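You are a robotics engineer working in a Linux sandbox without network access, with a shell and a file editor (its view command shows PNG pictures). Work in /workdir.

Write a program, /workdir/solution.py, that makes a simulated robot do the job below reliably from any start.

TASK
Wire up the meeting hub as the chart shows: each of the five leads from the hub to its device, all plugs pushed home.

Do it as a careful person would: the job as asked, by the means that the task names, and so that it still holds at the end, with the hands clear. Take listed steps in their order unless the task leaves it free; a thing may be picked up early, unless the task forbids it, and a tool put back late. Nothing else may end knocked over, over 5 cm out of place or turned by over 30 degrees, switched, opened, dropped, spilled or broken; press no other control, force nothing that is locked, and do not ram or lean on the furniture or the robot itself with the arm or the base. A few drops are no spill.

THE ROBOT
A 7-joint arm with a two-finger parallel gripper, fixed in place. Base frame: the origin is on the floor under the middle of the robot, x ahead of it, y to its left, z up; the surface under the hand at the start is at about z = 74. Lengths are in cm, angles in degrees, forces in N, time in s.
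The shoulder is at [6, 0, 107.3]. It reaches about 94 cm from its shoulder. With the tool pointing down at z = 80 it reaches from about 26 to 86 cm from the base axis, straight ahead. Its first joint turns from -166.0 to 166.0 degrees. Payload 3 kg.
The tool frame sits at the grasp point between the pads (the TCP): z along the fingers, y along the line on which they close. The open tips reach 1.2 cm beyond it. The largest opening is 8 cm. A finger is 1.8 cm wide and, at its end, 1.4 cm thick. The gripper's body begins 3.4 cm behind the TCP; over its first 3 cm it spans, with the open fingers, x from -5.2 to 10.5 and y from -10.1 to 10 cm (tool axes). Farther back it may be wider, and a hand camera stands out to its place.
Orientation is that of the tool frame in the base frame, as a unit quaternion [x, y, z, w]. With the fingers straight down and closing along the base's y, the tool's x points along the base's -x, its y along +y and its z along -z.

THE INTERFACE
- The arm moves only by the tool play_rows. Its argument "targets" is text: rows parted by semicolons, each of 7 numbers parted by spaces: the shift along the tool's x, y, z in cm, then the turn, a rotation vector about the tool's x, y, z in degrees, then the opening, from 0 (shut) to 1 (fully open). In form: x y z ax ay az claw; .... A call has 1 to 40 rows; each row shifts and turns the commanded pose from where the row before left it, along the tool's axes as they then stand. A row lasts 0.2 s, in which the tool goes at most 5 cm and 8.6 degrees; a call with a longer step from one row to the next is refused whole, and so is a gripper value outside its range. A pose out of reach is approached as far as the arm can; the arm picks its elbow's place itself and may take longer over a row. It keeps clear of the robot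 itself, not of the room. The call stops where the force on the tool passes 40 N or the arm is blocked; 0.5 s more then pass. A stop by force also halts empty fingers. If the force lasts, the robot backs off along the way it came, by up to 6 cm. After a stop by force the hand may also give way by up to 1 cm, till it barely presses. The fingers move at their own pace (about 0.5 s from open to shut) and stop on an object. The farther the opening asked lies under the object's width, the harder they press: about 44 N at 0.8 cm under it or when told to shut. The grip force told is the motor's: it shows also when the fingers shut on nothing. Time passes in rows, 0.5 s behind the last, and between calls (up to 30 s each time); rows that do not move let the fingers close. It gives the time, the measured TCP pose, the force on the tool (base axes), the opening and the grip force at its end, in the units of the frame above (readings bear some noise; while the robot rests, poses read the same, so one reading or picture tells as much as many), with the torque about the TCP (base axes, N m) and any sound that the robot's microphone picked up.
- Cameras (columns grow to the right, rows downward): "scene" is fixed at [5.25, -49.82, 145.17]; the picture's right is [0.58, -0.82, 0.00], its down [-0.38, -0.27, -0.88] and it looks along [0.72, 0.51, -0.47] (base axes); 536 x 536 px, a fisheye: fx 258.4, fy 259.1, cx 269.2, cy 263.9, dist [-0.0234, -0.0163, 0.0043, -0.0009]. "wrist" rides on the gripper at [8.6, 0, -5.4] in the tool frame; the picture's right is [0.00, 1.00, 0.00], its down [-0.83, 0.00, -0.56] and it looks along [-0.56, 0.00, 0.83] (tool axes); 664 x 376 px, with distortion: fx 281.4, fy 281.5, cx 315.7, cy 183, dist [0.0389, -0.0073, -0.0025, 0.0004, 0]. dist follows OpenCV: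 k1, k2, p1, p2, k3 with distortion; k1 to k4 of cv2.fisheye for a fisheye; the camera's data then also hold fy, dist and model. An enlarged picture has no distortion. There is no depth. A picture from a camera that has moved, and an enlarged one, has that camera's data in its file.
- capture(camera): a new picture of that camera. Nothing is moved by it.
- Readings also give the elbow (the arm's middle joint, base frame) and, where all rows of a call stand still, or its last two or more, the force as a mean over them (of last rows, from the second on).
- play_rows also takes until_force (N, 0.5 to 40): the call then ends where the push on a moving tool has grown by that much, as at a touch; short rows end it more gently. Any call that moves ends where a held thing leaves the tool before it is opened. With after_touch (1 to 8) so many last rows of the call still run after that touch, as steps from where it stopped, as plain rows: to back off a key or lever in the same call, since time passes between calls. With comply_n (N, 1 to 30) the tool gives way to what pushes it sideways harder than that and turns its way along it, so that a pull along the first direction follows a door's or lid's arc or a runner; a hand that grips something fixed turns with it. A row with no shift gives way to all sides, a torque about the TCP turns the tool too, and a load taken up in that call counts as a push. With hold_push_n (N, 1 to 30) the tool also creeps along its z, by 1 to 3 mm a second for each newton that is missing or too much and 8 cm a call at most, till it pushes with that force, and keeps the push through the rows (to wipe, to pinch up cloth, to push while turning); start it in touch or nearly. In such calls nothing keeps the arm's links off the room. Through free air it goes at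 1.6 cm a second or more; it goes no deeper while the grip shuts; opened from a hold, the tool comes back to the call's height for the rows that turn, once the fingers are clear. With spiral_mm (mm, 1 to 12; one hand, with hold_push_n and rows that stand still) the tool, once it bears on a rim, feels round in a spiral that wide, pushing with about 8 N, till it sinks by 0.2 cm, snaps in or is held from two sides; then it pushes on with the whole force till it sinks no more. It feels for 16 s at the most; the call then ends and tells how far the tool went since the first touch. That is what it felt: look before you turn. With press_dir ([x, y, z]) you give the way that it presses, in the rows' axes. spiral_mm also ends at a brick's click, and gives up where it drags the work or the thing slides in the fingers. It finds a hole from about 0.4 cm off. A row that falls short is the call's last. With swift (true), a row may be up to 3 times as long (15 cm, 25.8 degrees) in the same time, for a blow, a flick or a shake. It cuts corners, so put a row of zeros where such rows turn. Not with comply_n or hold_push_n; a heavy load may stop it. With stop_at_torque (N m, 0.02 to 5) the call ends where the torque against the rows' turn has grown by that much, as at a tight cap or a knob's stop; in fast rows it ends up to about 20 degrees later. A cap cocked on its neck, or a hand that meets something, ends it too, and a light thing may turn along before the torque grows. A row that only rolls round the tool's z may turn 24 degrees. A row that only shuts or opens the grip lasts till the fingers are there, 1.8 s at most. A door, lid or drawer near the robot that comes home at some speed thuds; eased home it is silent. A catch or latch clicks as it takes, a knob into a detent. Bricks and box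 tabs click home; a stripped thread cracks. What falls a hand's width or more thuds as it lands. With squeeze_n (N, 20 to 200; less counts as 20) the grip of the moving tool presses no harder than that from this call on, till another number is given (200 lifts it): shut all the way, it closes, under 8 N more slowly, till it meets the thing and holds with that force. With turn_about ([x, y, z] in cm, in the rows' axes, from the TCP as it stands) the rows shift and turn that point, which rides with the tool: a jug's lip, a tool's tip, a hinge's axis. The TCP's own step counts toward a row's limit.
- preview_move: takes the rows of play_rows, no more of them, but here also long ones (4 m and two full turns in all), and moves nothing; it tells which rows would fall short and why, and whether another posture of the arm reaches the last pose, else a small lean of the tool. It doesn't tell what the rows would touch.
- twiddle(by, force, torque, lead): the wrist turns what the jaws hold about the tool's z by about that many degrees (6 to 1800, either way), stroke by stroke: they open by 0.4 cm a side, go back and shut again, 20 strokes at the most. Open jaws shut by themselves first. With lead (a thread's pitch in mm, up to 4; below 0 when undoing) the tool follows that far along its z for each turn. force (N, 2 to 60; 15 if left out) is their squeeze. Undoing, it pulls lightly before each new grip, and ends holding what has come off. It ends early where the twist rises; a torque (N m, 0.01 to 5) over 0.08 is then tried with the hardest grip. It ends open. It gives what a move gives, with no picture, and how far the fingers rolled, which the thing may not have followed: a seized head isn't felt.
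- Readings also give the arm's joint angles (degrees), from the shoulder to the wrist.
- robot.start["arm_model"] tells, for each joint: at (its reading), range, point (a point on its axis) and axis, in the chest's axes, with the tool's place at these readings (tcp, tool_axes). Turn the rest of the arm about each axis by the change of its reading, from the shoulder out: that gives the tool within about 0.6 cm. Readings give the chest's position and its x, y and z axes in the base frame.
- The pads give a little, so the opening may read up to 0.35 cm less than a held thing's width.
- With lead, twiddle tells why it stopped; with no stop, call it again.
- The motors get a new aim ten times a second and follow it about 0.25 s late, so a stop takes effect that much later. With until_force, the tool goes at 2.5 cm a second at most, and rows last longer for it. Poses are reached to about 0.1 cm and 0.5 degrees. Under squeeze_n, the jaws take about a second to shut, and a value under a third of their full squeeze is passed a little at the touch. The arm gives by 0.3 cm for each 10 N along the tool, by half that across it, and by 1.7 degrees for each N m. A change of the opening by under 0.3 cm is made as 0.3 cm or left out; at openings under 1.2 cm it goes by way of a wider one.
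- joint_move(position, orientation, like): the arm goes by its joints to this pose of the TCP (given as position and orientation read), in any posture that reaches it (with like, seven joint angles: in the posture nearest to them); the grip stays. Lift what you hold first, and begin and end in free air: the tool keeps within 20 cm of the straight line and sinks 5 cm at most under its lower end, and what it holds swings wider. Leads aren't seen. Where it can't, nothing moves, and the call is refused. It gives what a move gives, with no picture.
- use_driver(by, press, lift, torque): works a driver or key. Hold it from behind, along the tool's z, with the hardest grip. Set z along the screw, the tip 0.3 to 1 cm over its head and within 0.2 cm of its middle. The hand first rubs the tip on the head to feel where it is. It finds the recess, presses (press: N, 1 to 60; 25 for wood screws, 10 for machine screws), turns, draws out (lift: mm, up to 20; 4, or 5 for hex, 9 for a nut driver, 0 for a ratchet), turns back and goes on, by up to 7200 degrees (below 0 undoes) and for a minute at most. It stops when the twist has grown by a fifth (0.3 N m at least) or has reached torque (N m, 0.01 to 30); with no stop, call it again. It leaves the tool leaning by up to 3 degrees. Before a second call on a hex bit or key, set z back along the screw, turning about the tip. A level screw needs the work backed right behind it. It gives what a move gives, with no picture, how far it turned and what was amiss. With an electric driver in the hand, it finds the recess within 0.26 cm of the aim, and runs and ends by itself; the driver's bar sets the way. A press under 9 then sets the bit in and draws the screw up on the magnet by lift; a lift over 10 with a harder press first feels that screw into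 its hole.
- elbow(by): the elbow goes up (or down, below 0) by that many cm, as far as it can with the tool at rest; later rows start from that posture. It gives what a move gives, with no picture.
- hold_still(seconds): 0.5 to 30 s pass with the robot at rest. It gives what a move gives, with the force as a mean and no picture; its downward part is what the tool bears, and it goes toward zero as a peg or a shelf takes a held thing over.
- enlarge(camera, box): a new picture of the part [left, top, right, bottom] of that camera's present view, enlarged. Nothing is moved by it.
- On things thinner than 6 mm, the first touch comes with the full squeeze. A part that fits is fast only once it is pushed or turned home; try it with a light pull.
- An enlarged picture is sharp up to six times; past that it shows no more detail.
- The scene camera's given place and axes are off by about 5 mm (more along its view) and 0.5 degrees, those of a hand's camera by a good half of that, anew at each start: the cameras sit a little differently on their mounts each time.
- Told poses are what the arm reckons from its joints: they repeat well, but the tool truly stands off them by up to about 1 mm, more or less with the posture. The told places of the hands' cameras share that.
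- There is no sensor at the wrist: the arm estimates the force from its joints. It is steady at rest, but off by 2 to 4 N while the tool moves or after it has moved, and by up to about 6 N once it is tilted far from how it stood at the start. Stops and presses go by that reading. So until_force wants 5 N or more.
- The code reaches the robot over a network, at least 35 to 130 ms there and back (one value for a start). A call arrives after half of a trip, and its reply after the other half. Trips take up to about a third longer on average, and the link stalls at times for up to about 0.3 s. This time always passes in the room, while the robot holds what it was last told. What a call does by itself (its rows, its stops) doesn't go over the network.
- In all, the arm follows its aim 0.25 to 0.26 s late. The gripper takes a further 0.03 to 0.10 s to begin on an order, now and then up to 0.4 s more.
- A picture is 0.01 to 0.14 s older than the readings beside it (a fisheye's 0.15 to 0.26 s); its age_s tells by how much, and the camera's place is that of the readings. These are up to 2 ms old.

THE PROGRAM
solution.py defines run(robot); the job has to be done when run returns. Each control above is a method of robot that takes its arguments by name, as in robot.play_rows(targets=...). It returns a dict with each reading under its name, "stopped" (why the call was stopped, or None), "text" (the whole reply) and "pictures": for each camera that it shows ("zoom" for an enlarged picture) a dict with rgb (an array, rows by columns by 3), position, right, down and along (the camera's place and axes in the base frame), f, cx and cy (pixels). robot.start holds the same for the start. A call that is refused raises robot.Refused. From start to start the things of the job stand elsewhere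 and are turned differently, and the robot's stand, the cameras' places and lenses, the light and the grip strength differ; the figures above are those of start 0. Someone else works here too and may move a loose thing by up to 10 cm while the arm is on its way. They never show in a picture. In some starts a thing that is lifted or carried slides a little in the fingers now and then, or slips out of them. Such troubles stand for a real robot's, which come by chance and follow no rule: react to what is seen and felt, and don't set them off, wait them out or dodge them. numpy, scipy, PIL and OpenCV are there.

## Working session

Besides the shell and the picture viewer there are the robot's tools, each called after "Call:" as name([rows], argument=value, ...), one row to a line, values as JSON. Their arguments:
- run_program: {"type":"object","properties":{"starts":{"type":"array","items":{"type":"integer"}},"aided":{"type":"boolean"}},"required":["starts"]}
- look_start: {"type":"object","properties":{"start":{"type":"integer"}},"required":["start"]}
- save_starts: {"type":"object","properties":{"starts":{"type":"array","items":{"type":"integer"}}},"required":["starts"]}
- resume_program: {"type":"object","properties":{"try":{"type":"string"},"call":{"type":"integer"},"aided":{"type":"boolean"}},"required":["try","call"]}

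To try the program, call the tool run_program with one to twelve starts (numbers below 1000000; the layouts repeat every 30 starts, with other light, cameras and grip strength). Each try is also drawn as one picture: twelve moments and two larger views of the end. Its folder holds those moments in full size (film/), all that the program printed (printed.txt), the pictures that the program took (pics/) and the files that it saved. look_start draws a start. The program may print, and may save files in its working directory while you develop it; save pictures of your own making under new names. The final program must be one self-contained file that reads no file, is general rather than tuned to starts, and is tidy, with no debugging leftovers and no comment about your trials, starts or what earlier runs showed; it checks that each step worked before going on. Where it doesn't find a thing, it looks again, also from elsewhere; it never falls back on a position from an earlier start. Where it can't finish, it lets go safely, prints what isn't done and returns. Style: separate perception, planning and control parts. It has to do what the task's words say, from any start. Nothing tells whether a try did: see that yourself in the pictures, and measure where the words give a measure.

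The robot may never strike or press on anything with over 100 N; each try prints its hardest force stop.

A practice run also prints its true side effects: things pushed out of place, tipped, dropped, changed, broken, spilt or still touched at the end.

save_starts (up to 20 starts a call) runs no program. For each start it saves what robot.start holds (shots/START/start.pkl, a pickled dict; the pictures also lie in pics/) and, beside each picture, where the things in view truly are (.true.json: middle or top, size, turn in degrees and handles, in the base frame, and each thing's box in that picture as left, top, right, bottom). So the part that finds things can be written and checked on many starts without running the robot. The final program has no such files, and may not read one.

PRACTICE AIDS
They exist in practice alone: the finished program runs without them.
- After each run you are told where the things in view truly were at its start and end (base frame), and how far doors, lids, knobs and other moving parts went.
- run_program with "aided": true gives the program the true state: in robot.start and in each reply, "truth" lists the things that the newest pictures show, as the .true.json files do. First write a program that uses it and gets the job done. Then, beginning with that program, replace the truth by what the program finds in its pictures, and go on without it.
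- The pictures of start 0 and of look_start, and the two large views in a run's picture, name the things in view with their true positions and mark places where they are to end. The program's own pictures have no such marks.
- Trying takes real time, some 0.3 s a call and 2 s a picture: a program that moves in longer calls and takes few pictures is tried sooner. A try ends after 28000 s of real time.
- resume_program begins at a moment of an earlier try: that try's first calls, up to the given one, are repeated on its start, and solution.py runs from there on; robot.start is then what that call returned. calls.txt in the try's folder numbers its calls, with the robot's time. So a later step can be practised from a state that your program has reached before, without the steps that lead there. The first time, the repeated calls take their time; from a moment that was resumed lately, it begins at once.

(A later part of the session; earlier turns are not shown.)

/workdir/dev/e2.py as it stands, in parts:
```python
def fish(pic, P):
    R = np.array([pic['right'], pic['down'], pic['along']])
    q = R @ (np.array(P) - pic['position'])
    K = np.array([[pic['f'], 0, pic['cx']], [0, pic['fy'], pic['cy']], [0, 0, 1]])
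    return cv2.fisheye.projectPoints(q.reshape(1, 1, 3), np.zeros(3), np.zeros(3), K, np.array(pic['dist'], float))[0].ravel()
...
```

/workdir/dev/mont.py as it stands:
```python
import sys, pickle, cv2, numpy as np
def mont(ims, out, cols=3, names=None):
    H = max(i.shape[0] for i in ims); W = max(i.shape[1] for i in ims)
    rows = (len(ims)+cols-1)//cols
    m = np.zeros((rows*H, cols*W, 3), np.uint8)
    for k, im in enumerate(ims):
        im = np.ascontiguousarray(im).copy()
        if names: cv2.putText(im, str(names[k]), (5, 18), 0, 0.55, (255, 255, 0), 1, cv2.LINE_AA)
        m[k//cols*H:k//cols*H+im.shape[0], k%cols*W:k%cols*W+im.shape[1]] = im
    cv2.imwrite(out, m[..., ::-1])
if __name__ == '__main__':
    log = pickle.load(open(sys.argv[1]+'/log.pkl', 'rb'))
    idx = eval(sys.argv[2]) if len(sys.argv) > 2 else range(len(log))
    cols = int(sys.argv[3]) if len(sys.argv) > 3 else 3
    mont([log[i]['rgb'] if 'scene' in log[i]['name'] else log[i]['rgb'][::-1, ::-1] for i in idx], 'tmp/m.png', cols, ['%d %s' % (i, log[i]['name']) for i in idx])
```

Call:
run_program(starts=[0])

```text
start 0: the program ran to its end; ended at 43 s after 40 calls; force stops 0; side effects: none; picture: runs/005_start0/film.png
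truly, at the start (base frame, cm): green lead middle [42.4, 36.7, 74.3]; green plug middle [56.7, 42.0, 74.6], turned -91.0 degrees; green plug middle [56.4, 31.0, 74.6], turned -91.0 degrees; red lead middle [47.8, 48.8, 74.3]; red plug middle [60.0, 57.6, 74.6], turned -74.0 degrees; red plug middle [63.0, 47.0, 74.6], turned -76.0 degrees; orange lead middle [37.2, 14.2, 74.3]; orange plug middle [51.0, 20.3, 74.6], turned -88.0 degrees; orange plug middle [51.5, 9.3, 74.6], turned -88.0 degrees; white lead middle [43.9, 29.2, 74.2]; white plug middle [56.8, 36.8, 74.5], turned -81.0 degrees; white plug middle [58.4, 25.9, 74.5], turned -81.0 degrees; yellow lead middle [36.8, -6.7, 74.3]; yellow plug middle [49.9, 0.9, 74.6], turned -81.0 degrees; yellow plug middle [51.6, -9.9, 74.6], turned -81.0 degrees
truly, at the end (base frame, cm): green lead middle [42.4, 36.7, 74.3]; green plug middle [56.7, 42.0, 74.6], turned -91.0 degrees; green plug middle [56.4, 31.0, 74.6], turned -91.0 degrees; red lead middle [47.8, 48.8, 74.3]; red plug middle [60.0, 57.6, 74.6], turned -74.0 degrees; red plug middle [63.0, 47.0, 74.6], turned -76.0 degrees; orange lead middle [37.2, 14.2, 74.3]; orange plug middle [51.0, 20.3, 74.6], turned -88.0 degrees; white lead middle [43.9, 29.2, 74.2]; white plug middle [56.8, 36.8, 74.5], turned -81.0 degrees; white plug middle [58.4, 25.9, 74.5], turned -81.0 degrees; yellow lead middle [36.8, -6.7, 74.3]; yellow plug middle [49.9, 0.9, 74.6], turned -81.0 degrees; yellow plug middle [51.6, -9.9, 74.6], turned -81.0 degrees; drinking glass middle [85.7, 56.0, 78.4], turned -90.0 degrees; drinking glass middle [85.7, 64.0, 78.4], turned -90.0 degrees
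6
go [ 57 -15  88] -> [56.94, -14.99, 88.02] dR [0.25 0.19 0.42] F [1.0, 1.6, -0.7] w 8.0 None t 20.5 [-4.2, 12.6, -11.5, 139.3, 0.7, 16.7, 9.5]
shot row (376, 664, 3) 281.4 315.7 183.0 wall 0.8
go [57  0 88] -> [56.92, 0.02, 88.03] dR [-0.23  0.   -0.34] F [0.0, -1.1, -1.5] w 8.0 None t 22.3 [1.6, 11.6, -1.5, 135.7, 0.9, 32.7, -1.0]
shot row (376, 664, 3) 281.4 315.7 183.0 wall 0.5
go [57  0 88] -> [57.01, -0.09, 87.96] dR [ 0.28 -0.29  0.23] F [2.7, -0.2, -0.1] w 8.0 None t 23.8 [-6.4, 10.0, 6.7, 142.7, 13.4, 16.5, -37.2]
shot row (376, 664, 3) 281.4 315.7 183.0 wall 0.5
go [57  0 88] -> [57.08, -0.02, 88.06] dR [ 0.09  0.22 -0.04] F [2.2, 0.4, 1.2] w 8.0 None t 26.2 [13.9, 10.2, -13.6, 142.4, -9.3, 17.4, 34.3]
shot row (376, 664, 3) 281.4 315.7 183.0 wall 0.7
go [57 15 88] -> [56.9, 15.09, 87.98] dR [ 0.11 -0.34 -0.34] F [1.2, 0.5, -1.0] w 8.0 None t 27.8 [16.8, 14.5, -0.2, 131.5, -0.3, 33.8, 16.6]
shot row (376, 664, 3) 281.4 315.7 183.0 wall 0.5
go [57 15 88] -> [57.02, 14.87, 87.98] dR [-0.06  0.11  0.04] F [0.7, 0.0, 0.5] w 8.0 None t 29.3 [10.4, 12.5, 5.7, 139.3, 2.7, 16.5, -11.7]
shot row (376, 664, 3) 281.4 315.7 183.0 wall 0.5
go [57 15 88] -> [57.02, 15.17, 88.03] dR [-0.02  0.14  0.2 ] F [0.6, 1.0, 0.4] w 8.0 None t 31.6 [30.7, 13.3, -13.5, 136.9, -13.2, 22.0, 54.9]
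shot row (376, 664, 3) 281.4 315.7 183.0 wall 1.0
go [57 30 88] -> [56.89, 30.0, 87.92] dR [ 0.   -0.11 -0.11] F [0.5, 1.1, 0.3] w 8.0 None t 33.4 [29.0, 22.5, 1.6, 118.6, -1.0, 38.8, 31.1]
shot row (376, 664, 3) 281.4 315.7 183.0 wall 0.5
go [57 30 88] -> [57.05, 30.03, 88.03] dR [-0.    0.25 -0.19] F [1.7, 0.9, 0.2] w 8.0 None t 34.9 [25.5, 20.0, 4.6, 127.0, -6.9, 21.4, 10.6]
shot row (376, 664, 3) 281.4 315.7 183.0 wall 0.5
go [57 30 88] -> [57.03, 29.94, 88.0] dR [-0.26  0.08  0.33] F [1.3, 0.9, 0.6] w 8.0 None t 37.4 [43.3, 21.3, -11.8, 123.4, -11.5, 29.6, 67.5]
shot row (376, 664, 3) 281.4 315.7 183.0 wall 0.7
go [57 45 88] -> [56.93, 44.99, 87.99] dR [ 0.23  0.11 -0.11] F [1.4, -0.2, 0.0] w 8.0 None t 39.1 [39.1, 35.7, 2.7, 96.2, -2.2, 48.4, 42.7]
shot row (376, 664, 3) 281.4 315.7 183.0 wall 0.5
go [57 45 88] -> [57.05, 45.04, 88.07] dR [ 0.02 -0.23  0.14] F [2.1, -1.1, 0.7] w 8.0 None t 40.6 [37.7, 31.9, 4.2, 106.5, -11.1, 30.4, 25.3]
shot row (376, 664, 3) 281.4 315.7 183.0 wall 0.5
go [57 45 88] -> [56.94, 45.0, 87.89] dR [-0.05  0.13 -0.02] F [2.1, 0.4, -0.7] w 8.0 None t 43.0 [51.9, 34.5, -9.6, 100.5, -8.6, 41.4, 75.3]
shot row (376, 664, 3) 281.4 315.7 183.0 wall 0.8
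```

```bash
cd /workdir; head -14 runs/005_start0/printed.txt; python3 dev/mont.py runs/005_start0 "[0,1,2,4,5,3]"
```

```text
go [ 42   0 110] -> [41.9, 0.0, 109.91] dR [-0.11  0.    0.  ] F [1.0, 0.4, -0.2] w 8.0 None t 2.8 [38.7, -42.5, -33.1, 146.9, -22.7, 72.0, 20.4]
go [ 39.57 -23.84 112.83] -> [39.64, -23.83, 112.93] dR [ 0.23 -0.15 -0.02] F [-0.8, 1.1, -2.0] w 1.2 None t 5.3 [18.1, -21.8, -35.8, 128.0, -35.9, 91.9, 45.2]
shot scene side (536, 536, 3) 927.0 297.1 227.2 wall 1.0
shot scene side (536, 536, 3) 1999.6 325.6 28.7 wall 0.5
shot w (376, 664, 3) 281.4 315.7 183.0 wall 0.7
shot wz (377, 664, 3) 736.1 331.3 -122.5 wall 0.4
go [ 39.57 -23.84 112.83] -> [39.62, -23.9, 112.79] dR [ 0.11 -0.01  0.  ] F [-0.7, 0.5, -0.7] w 2.0 None t 9.3 [-55.2, -20.3, 28.5, 130.0, -18.3, 81.4, 118.6]
shot scene front (536, 536, 3) 927.0 297.1 227.2 wall 0.6
shot scene front (536, 536, 3) 1999.6 325.6 28.7 wall 0.5
go [ 45   0 105] -> [44.96, 0.05, 105.05] dR [ 0.11 -0.23  0.  ] F [1.8, -0.1, 1.0] w 8.0 None t 14.4 [-5.7, -26.7, 5.6, 148.8, 2.9, 57.6, -2.2]
go [ 57 -15  88] -> [56.97, -15.0, 87.88] dR [-0.11  0.23  0.11] F [-1.1, -1.5, 0.9] w 8.0 None t 16.6 [-13.8, 14.7, -2.6, 131.1, 1.2, 34.3, -17.2]
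shot row (376, 664, 3) 281.4 315.7 183.0 wall 0.5
go [ 57 -15  88] -> [56.98, -15.03, 88.0] dR [-0.05 -0.12 -0.33] F [0.2, -0.2, 0.3] w 8.0 None t 18.2 [-24.5, 13.0, 7.7, 136.9, 17.1, 22.1, -57.8]
shot row (376, 664, 3) 281.4 315.7 183.0 wall 0.6
```

View /workdir/tmp/m.png

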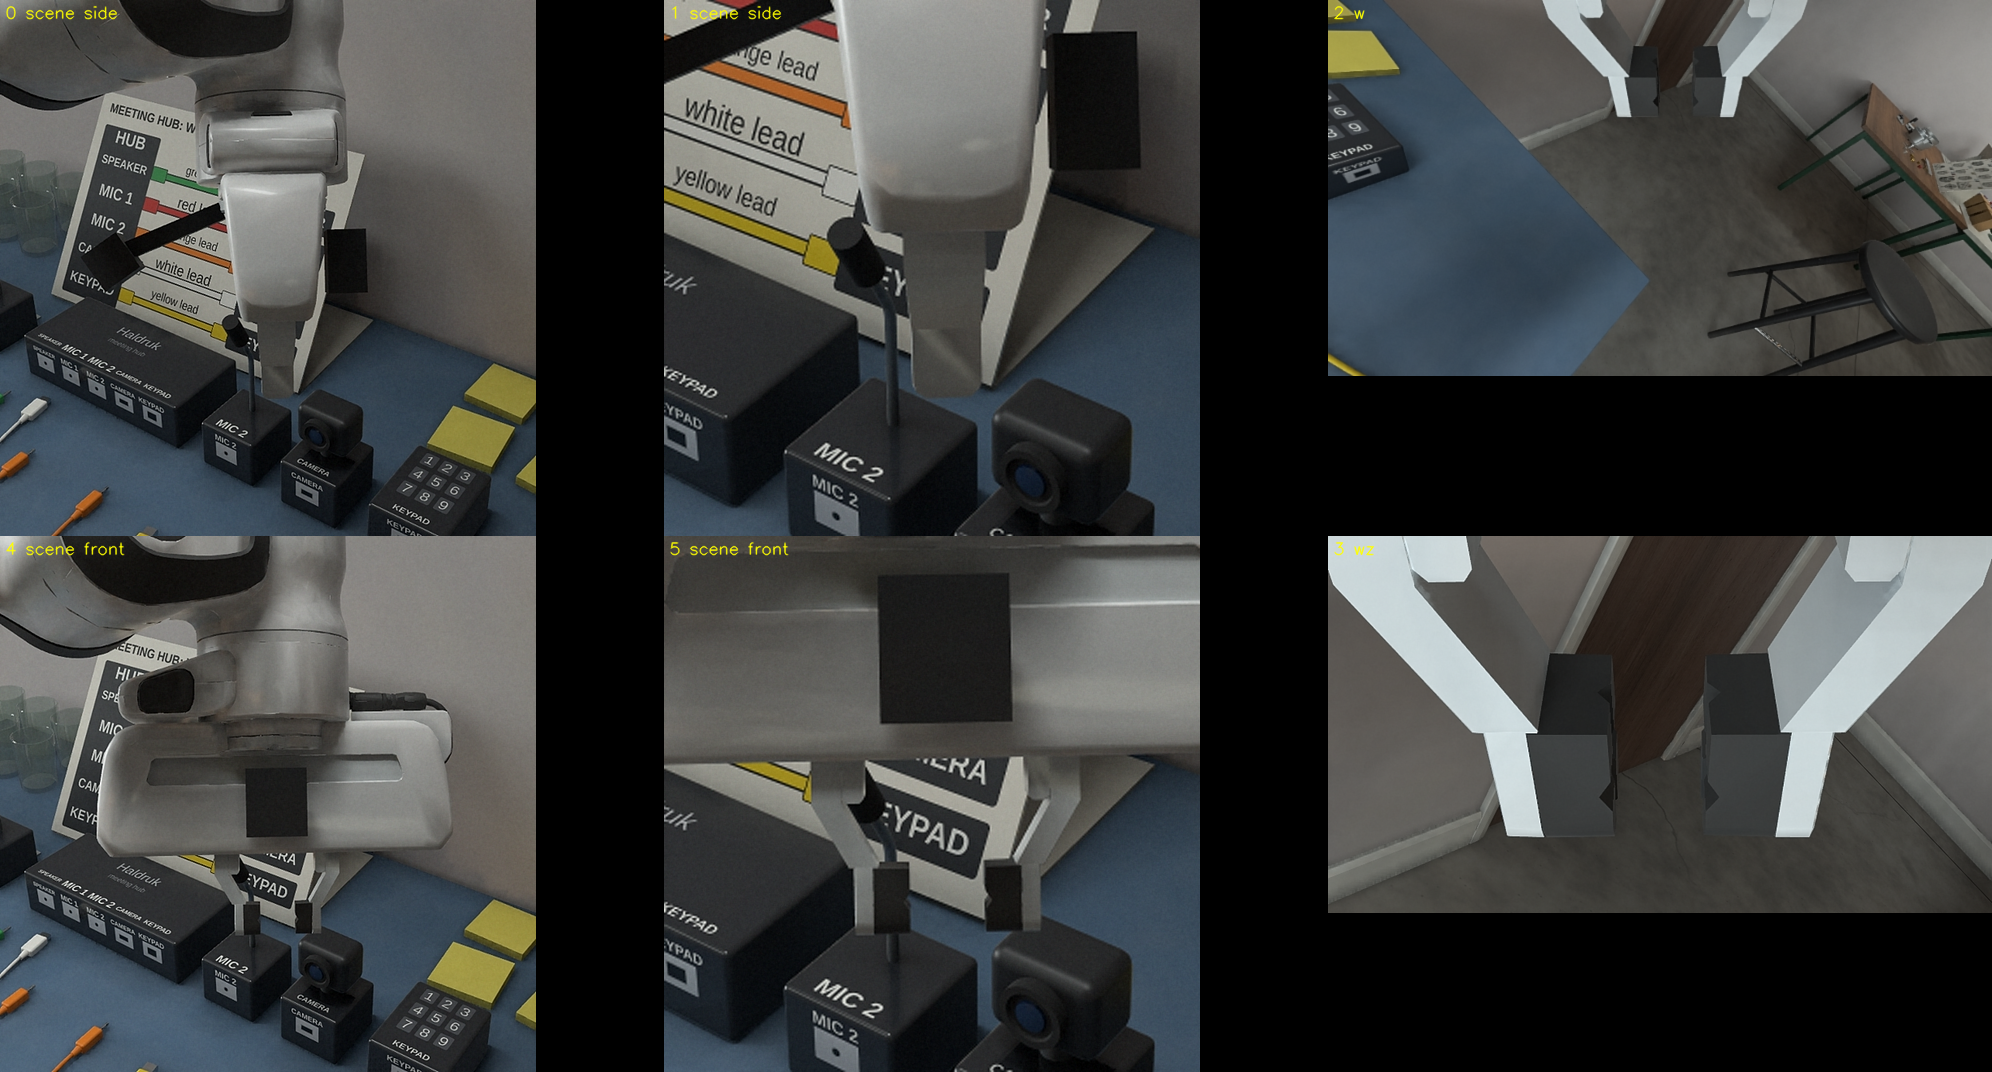

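```bash
cd /workdir; cat > dev/geo.py <<'EOF'
import numpy as np, cv2
def camR(p): 
    R = np.array([p['right'], p['down'], p['along']], float)
    u, _, vt = np.linalg.svd(R); return u@vt
def proj(p, P):
    P = np.asarray(P, float); q = (P - p['position']) @ camR(p).T
    x, y = q[..., 0]/q[..., 2], q[..., 1]/q[..., 2]
    if p.get('model') == 'radial':
        k1, k2, p1, p2, k3 = p['dist']; r2 = x*x+y*y; g = 1+r2*(k1+r2*(k2+r2*k3))
        x, y = x*g+2*p1*x*y+p2*(r2+2*x*x), y*g+p1*(r2+2*y*y)+2*p2*x*y
    return np.stack([p['f']*x+p['cx'], p.get('fy', p['f'])*y+p['cy']], -1)
def rect(p, o, ex, ey, xr, yr, res):
    xs = np.arange(xr[0], xr[1], res); ys = np.arange(yr[0], yr[1], res)
    P = np.asarray(o)+xs[None, :, None]*np.asarray(ex)+ys[:, None, None]*np.asarray(ey)
    uv = proj(p, P).astype(np.float32)
    return cv2.remap(p['rgb'], uv[..., 0], uv[..., 1], cv2.INTER_CUBIC)
def grid(im, xr, yr, res, step=1, col=(0, 255, 255)):
    im = im.copy(); ov = im.copy()
    for x in np.arange(np.ceil(xr[0]/step)*step, xr[1], step):
        u = int(round((x-xr[0])/res)); cv2.line(ov, (u, 0), (u, im.shape[0]), col, 1); cv2.putText(im, '%g' % round(x,2), (u+1, 10), 0, 0.35, col, 1)
    for y in np.arange(np.ceil(yr[0]/step)*step, yr[1], step):
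        u = int(round((y-yr[0])/res)); cv2.line(ov, (0, u), (im.shape[1], u), col, 1); cv2.putText(im, '%g' % round(y,2), (1, u-1), 0, 0.35, col, 1)
    return cv2.addWeighted(im, 0.7, ov, 0.3, 0)
EOF
cd dev; python3 -c "
import pickle
from geo import *
from mont import mont
log=pickle.load(open('../runs/005_start0/log.pkl','rb'))
print({k:v for k,v in log[0].items() if k!='rgb'})
print({k:v for k,v in log[3].items() if k!='rgb'})
ims=[]
for i,ax in [(0,0),(4,1)]:
    p=log[i]; t,R=p['tcp']
    xr,yr=(-12,12),(-22,3)
    im=rect(p,t,R[:,ax],R[:,2],xr,yr,0.03)
    im=(255*(im/255)**0.6).astype(np.uint8)
    ims.append(grid(im,xr,yr,0.03))
mont(ims,'../tmp/m.png',2)
"
```

```text
{'position': array([  5.25, -49.82, 145.17]), 'right': array([ 0.5775, -0.8164,  0.    ]), 'down': array([-0.3843, -0.2718, -0.8823]), 'along': array([ 0.7203,  0.5095, -0.4707]), 'f': 927.0, 'cx': 297.1, 'cy': 227.2, 'age_s': 0.23, 'tcp': (array([ 39.64, -23.83, 112.93]), array([[-0.60488375,  0.68502403, -0.40602676],
       [ 0.79631121,  0.51904843, -0.31060777],
       [-0.00202624, -0.51120525, -0.85945627]])), 'name': 'scene side', 'width': 1.2}
{'position': array([ 36.61, -15.33, 117.66]), 'right': array([ 0.6836,  0.5204, -0.5117]), 'down': array([ 0.7298, -0.4819,  0.485 ]), 'along': array([ 0.0058, -0.705 , -0.7091]), 'f': 736.1, 'cx': 331.3, 'cy': -122.5, 'age_s': 0.032, 'tcp': (array([ 39.64, -23.83, 112.93]), array([[-0.60488375,  0.68502403, -0.40602676],
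       [ 0.79631121,  0.51904843, -0.31060777],
       [-0.00202624, -0.51120525, -0.85945627]])), 'name': 'wz', 'width': 1.2}
```

View /workdir/tmp/m.png

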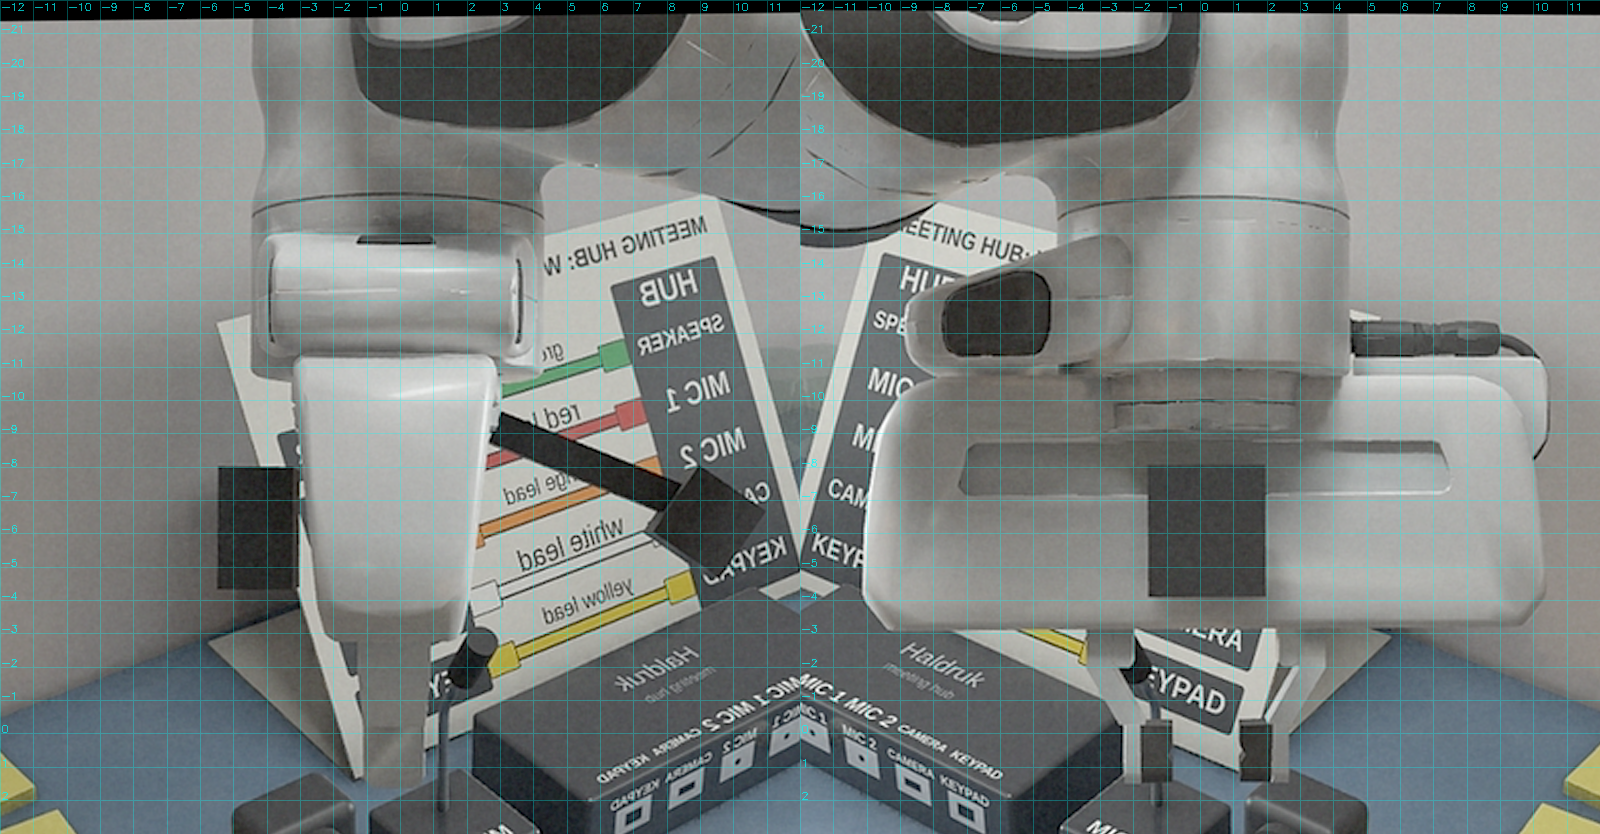

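```bash
cd /workdir/dev; python3 -c "
import pickle
from geo import *
from mont import mont
log=pickle.load(open('../runs/005_start0/log.pkl','rb'))
ims=[]
for X in [65.5,66.5,67.5]:
    acc=[]
    for i in [9,12,15]:
        p=log[i]
        xr,yr=(-60,25),(-82,-73)
        acc.append(rect(p,[X,0,0],[0,-1,0],[0,0,-1],xr,yr,0.045).mean(2))
    ims.append(grid((255*(np.dstack(acc)/255)**0.6).astype(np.uint8),xr,yr,0.045,2))
mont(ims,'../tmp/m.png',1)
"; cd ..; cp tmp/m.png tmp/m1.png;  python3 dev/mont.py runs/005_start0 "[6,7,8,12,13,14,18,19,20]"
```

```text
(no output)
```

View /workdir/tmp/m1.png

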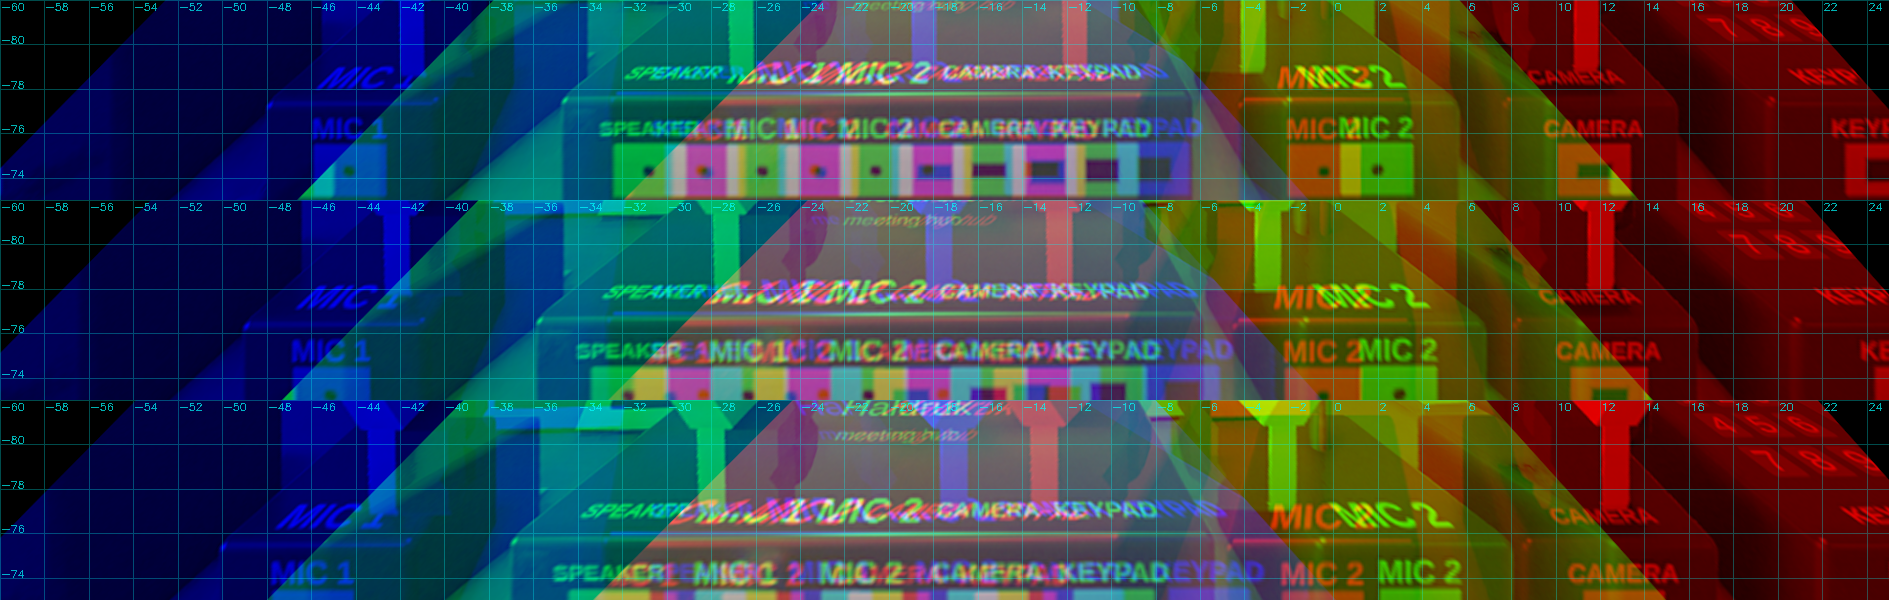

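View /workdir/tmp/m.png

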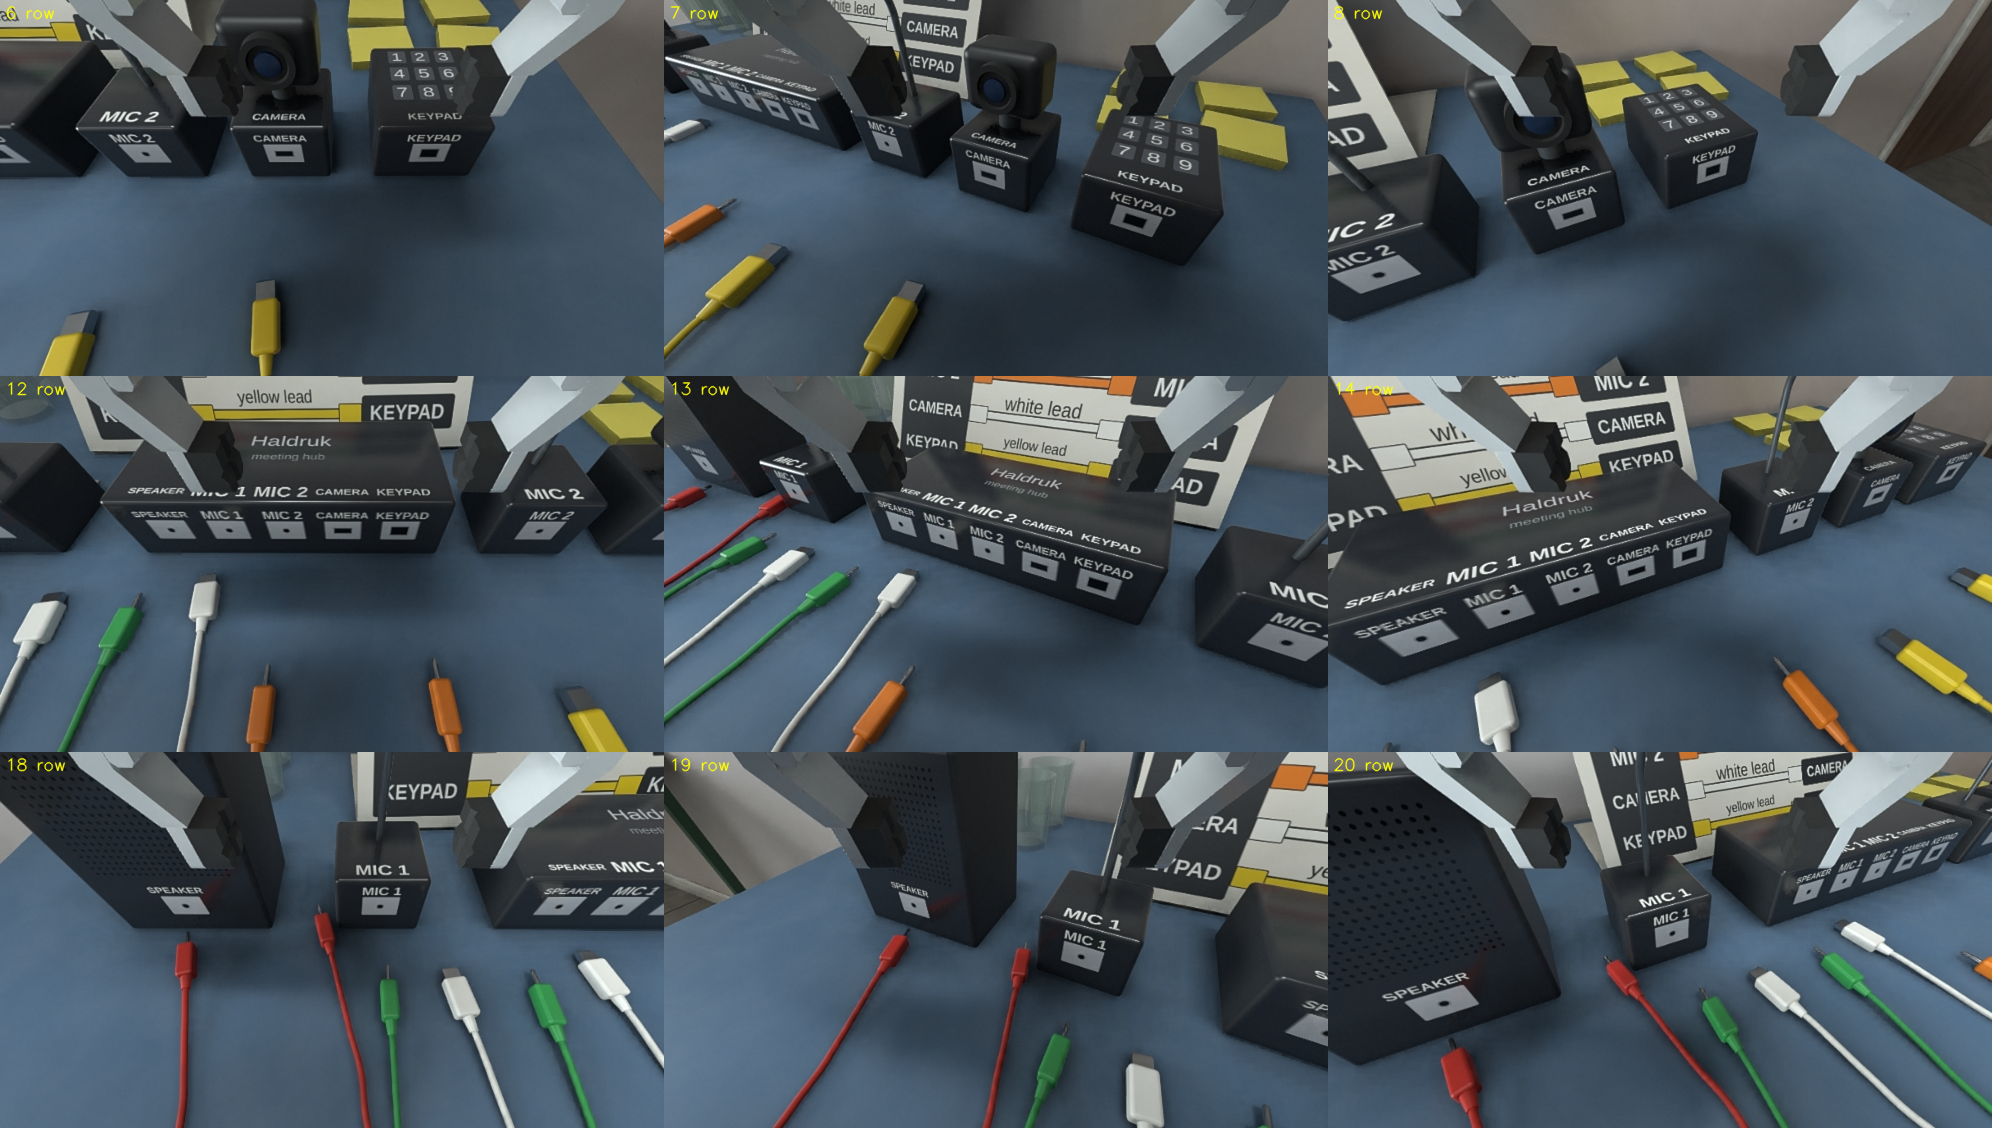

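```bash
cd /workdir/dev; cat > ba0.py <<'EOF'
import pickle, sys
from geo import *
from mont import mont
from scipy.optimize import least_squares
from scipy.spatial.transform import Rotation as Rot
log=pickle.load(open('../runs/005_start0/log.pkl','rb'))[6:]+[pickle.load(open('../runs/004_start0/log.pkl','rb'))[i] for i in (0,1,3,7)]
def undist(p, uv):
    K=np.array([[p['f'],0,p['cx']],[0,p.get('fy',p['f']),p['cy']],[0,0,1]])
    return cv2.undistortPoints(np.asarray(uv,float).reshape(-1,1,2),K,np.array(p.get('dist',np.zeros(5)),float)).reshape(-1,2)
X0=62.6
obs=[]
for k,p in enumerate(log):
    xr,yr=(-65,30),(-80,-73); res=0.03
    im=rect(p,[X0,0,0],[0,-1,0],[0,0,-1],xr,yr,res).mean(2).astype(np.uint8)
    m=(im>65).astype(np.uint8)
    cs,h=cv2.findContours(m,cv2.RETR_CCOMP,cv2.CHAIN_APPROX_NONE)
    for c,hh in zip(cs,h[0]):
        a=cv2.contourArea(c)*res*res
        x,y,w,hh_=cv2.boundingRect(c)
        if hh[3]<0 and hh[2]>=0 and 4<a<7 and a>0.85*w*hh_*res*res:
            M=cv2.moments(c); cy=-(xr[0]+res*M['m10']/M['m00']); cz=-(yr[0]+res*M['m01']/M['m00'])
            obs.append((k,cy,cz,w*res,hh_*res))
ys=sorted(o[1] for o in obs); groups=[]
for y in ys:
    if not groups or y-groups[-1][-1]>1.5: groups.append([])
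    groups[-1].append(y)
cen=np.array([np.mean(g) for g in groups]); print(cen,[len(g) for g in groups])
O=[(k,int(np.argmin(abs(cen-y))),(np.array([X0,y,z])-log[k]['position'])@camR(log[k]).T) for k,y,z,w,h in obs]
def resid(v):
    t,r=v[:3],Rot.from_rotvec(v[3:6]).as_matrix(); P=v[6:].reshape(-1,3); out=[]
    for k,j,d in O:
        q=r@((P[j]-log[k]['position'])@camR(log[k]).T-t)
        out+=list((q[:2]/q[2]-d[:2]/d[2])*281)
    return np.array(out)
v0=np.r_[np.zeros(6),np.c_[np.full(len(cen),X0),cen,np.full(len(cen),77)].ravel()]
s=least_squares(resid,v0,loss='soft_l1'); print(s.x[:3],np.degrees(s.x[3:6]),np.std(resid(s.x)),np.median(abs(resid(s.x)))); print(s.x[6:].reshape(-1,3).round(3))
for j in range(len(cen)): print(np.median([o[3:] for o,oo in zip(obs,O) if oo[1]==j],0))
def fix(p):
    p=dict(p); R=camR(p); p['position']=p['position']+s.x[:3]@R; R=Rot.from_rotvec(s.x[3:6]).as_matrix()@R; p['right'],p['down'],p['along']=R; return p
X=np.median(s.x[6::3])
ims=[]
p=fix(log[15]); xr,yr=(-68,30),(-98,-73)
ims.append(grid((255*(rect(p,[X,0,0],[0,-1,0],[0,0,-1],xr,yr,0.05)/255)**0.6).astype(np.uint8),xr,yr,0.05,2))
xr,yr=(-68,30),(-85,-58)
ims.append(grid((255*(rect(p,[0,0,80],[0,-1,0],[-1,0,0],xr,yr,0.05)/255)**0.6).astype(np.uint8),xr,yr,0.05,2))
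mont(ims,'../tmp/m.png',1)
pickle.dump(s.x[:6],open('../tmp/cal0.pkl','wb'))
EOF
python3 ba0.py
```

```text
[-20.6690367   -9.70805825   0.57393929  11.17617754  15.55659737
  19.91384519  26.36853233  42.05745474  56.40959747] [6, 8, 12, 12, 13, 11, 26, 7, 6]
[ 0.05109672  0.07965993 -0.12401397] [ 0.09698456 -0.02654436 -0.08986983] 12.748653312489695 0.19242634825583388
[[ 63.158 -21.276  77.126]
 [ 63.176 -10.092  77.129]
 [ 63.195   0.427  77.116]
 [ 63.205  11.104  77.115]
 [ 63.208  15.51   77.12 ]
 [ 63.178  19.913  77.153]
 [ 63.15   28.465  77.169]
 [ 63.237  42.414  77.101]
 [ 63.256  57.445  77.07 ]]
[2.775 2.01 ]
[2.76  2.025]
[2.76 2.01]
[2.79 2.04]
[2.76 2.01]
[2.76  2.025]
[2.79 2.04]
[2.76 2.01]
[2.895 2.085]
```

View /workdir/tmp/m.png

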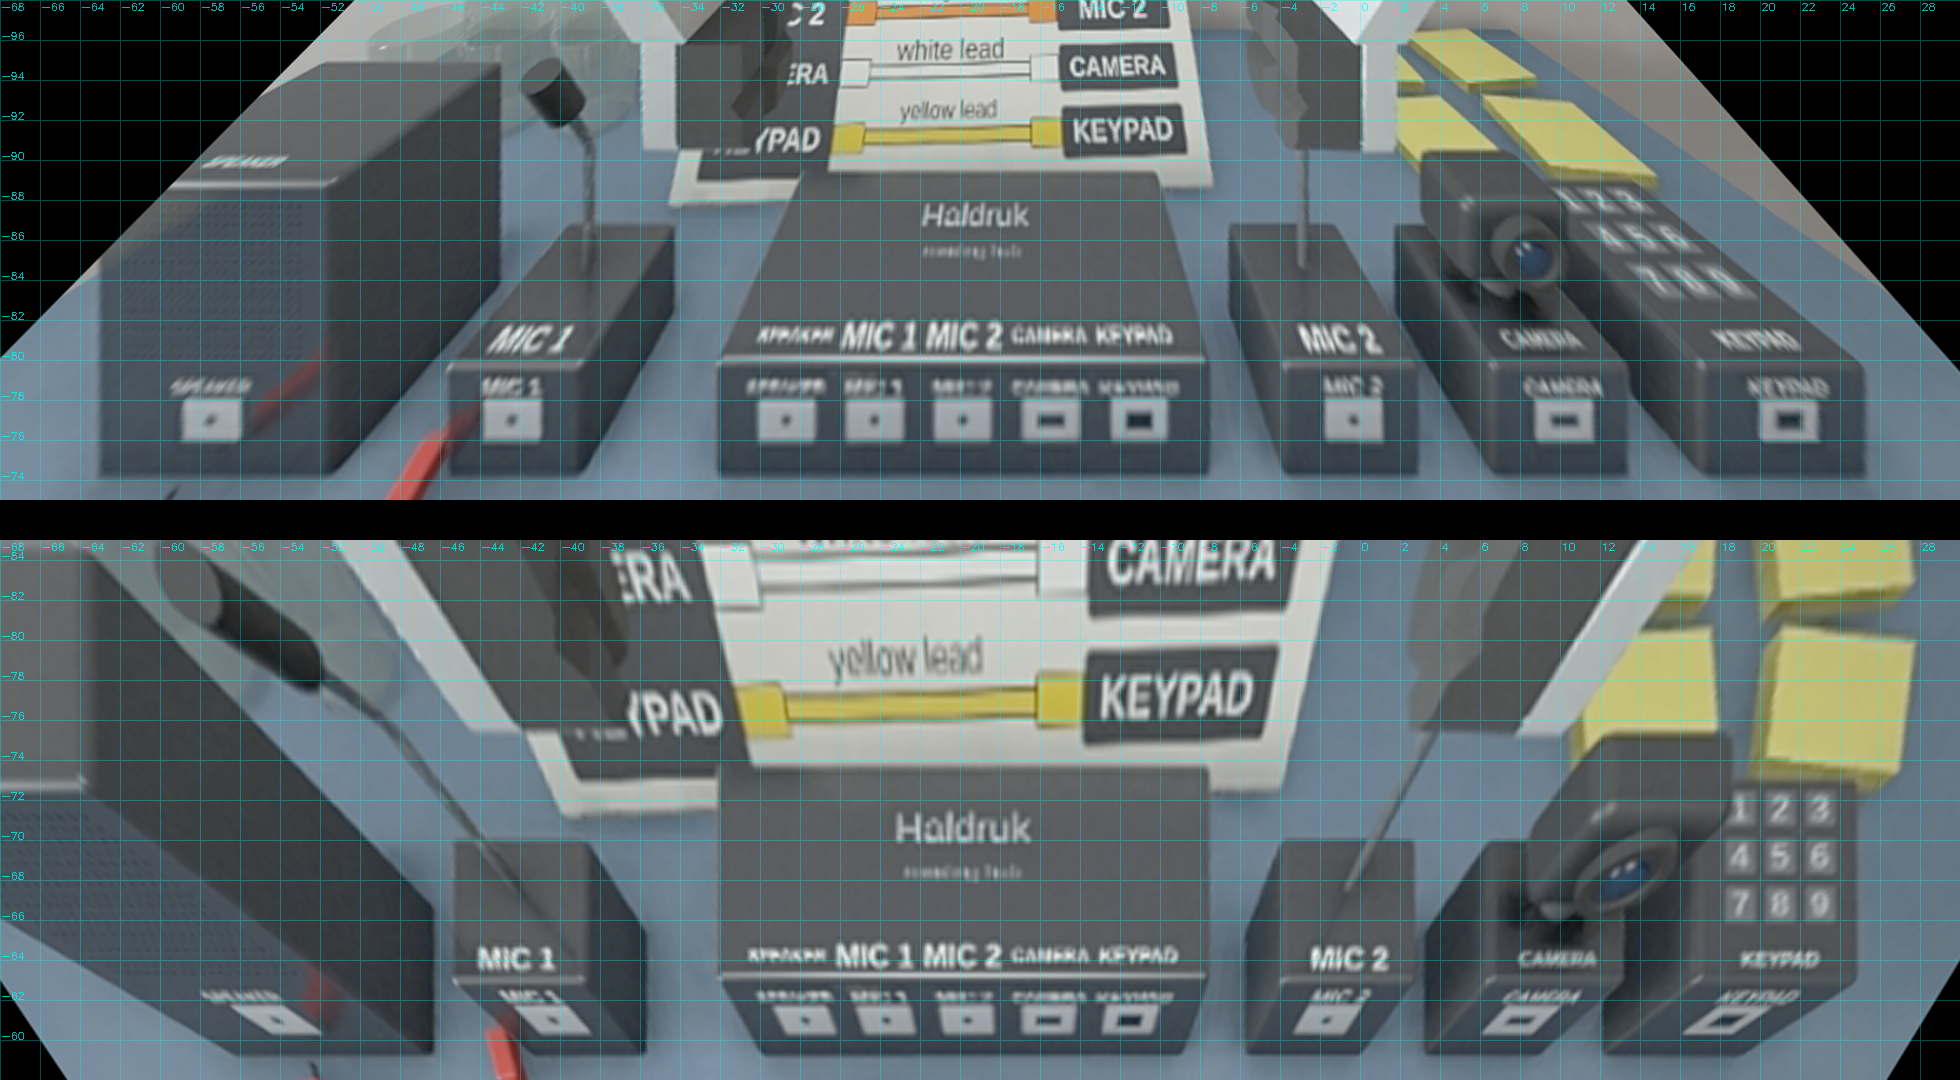

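```bash
cd /workdir/dev; cat > m1.py <<'EOF'
import pickle, sys
from geo import *
from mont import mont
from scipy.spatial.transform import Rotation as Rot
c=pickle.load(open('../tmp/cal0.pkl','rb'))
def fix(p):
    p=dict(p); R=camR(p); p['position']=p['position']+c[:3]@R; R=Rot.from_rotvec(c[3:6]).as_matrix()@R; p['right'],p['down'],p['along']=R; return p
log=pickle.load(open('../runs/004_start0/log.pkl','rb'))
ims=[]
for i,(x,y,yaw,h) in [(10,(49.9,0.9,9,1.3)),(12,(58.4,25.9,9,1.0)),(13,(51.0,20.3,2,1.2))]:
  for z in (74+h-0.1,74+h/2):
    a=np.radians(yaw); ex=np.array([np.cos(a),np.sin(a),0]); ey=np.array([np.sin(a),-np.cos(a),0])
    xr,yr=(-3.2,3.2),(-1.4,1.4)
    ims.append(grid((255*(rect(fix(log[i]),[x,y,z],ex,ey,xr,yr,0.008)/255)**0.6).astype(np.uint8),xr,yr,0.008,0.2))
p=fix(log[8])
for y in (19.91,15.51):
    xr,yr=(-3.2,3.2),(-1.4,1.4)
    ims.append(grid((255*(rect(p,[63.2,y,77.12],[0,-1,0],[0,0,-1],xr,yr,0.008)/255)**0.6).astype(np.uint8),xr,yr,0.008,0.2))
p=fix(log[4])
ims.append(grid((255*(rect(p,[63.2,11.1,77.12],[0,-1,0],[0,0,-1],xr,yr,0.008)/255)**0.6).astype(np.uint8),xr,yr,0.008,0.2))
mont(ims,'../tmp/m.png',2)
EOF
python3 m1.py
```

```text
(no output)
```

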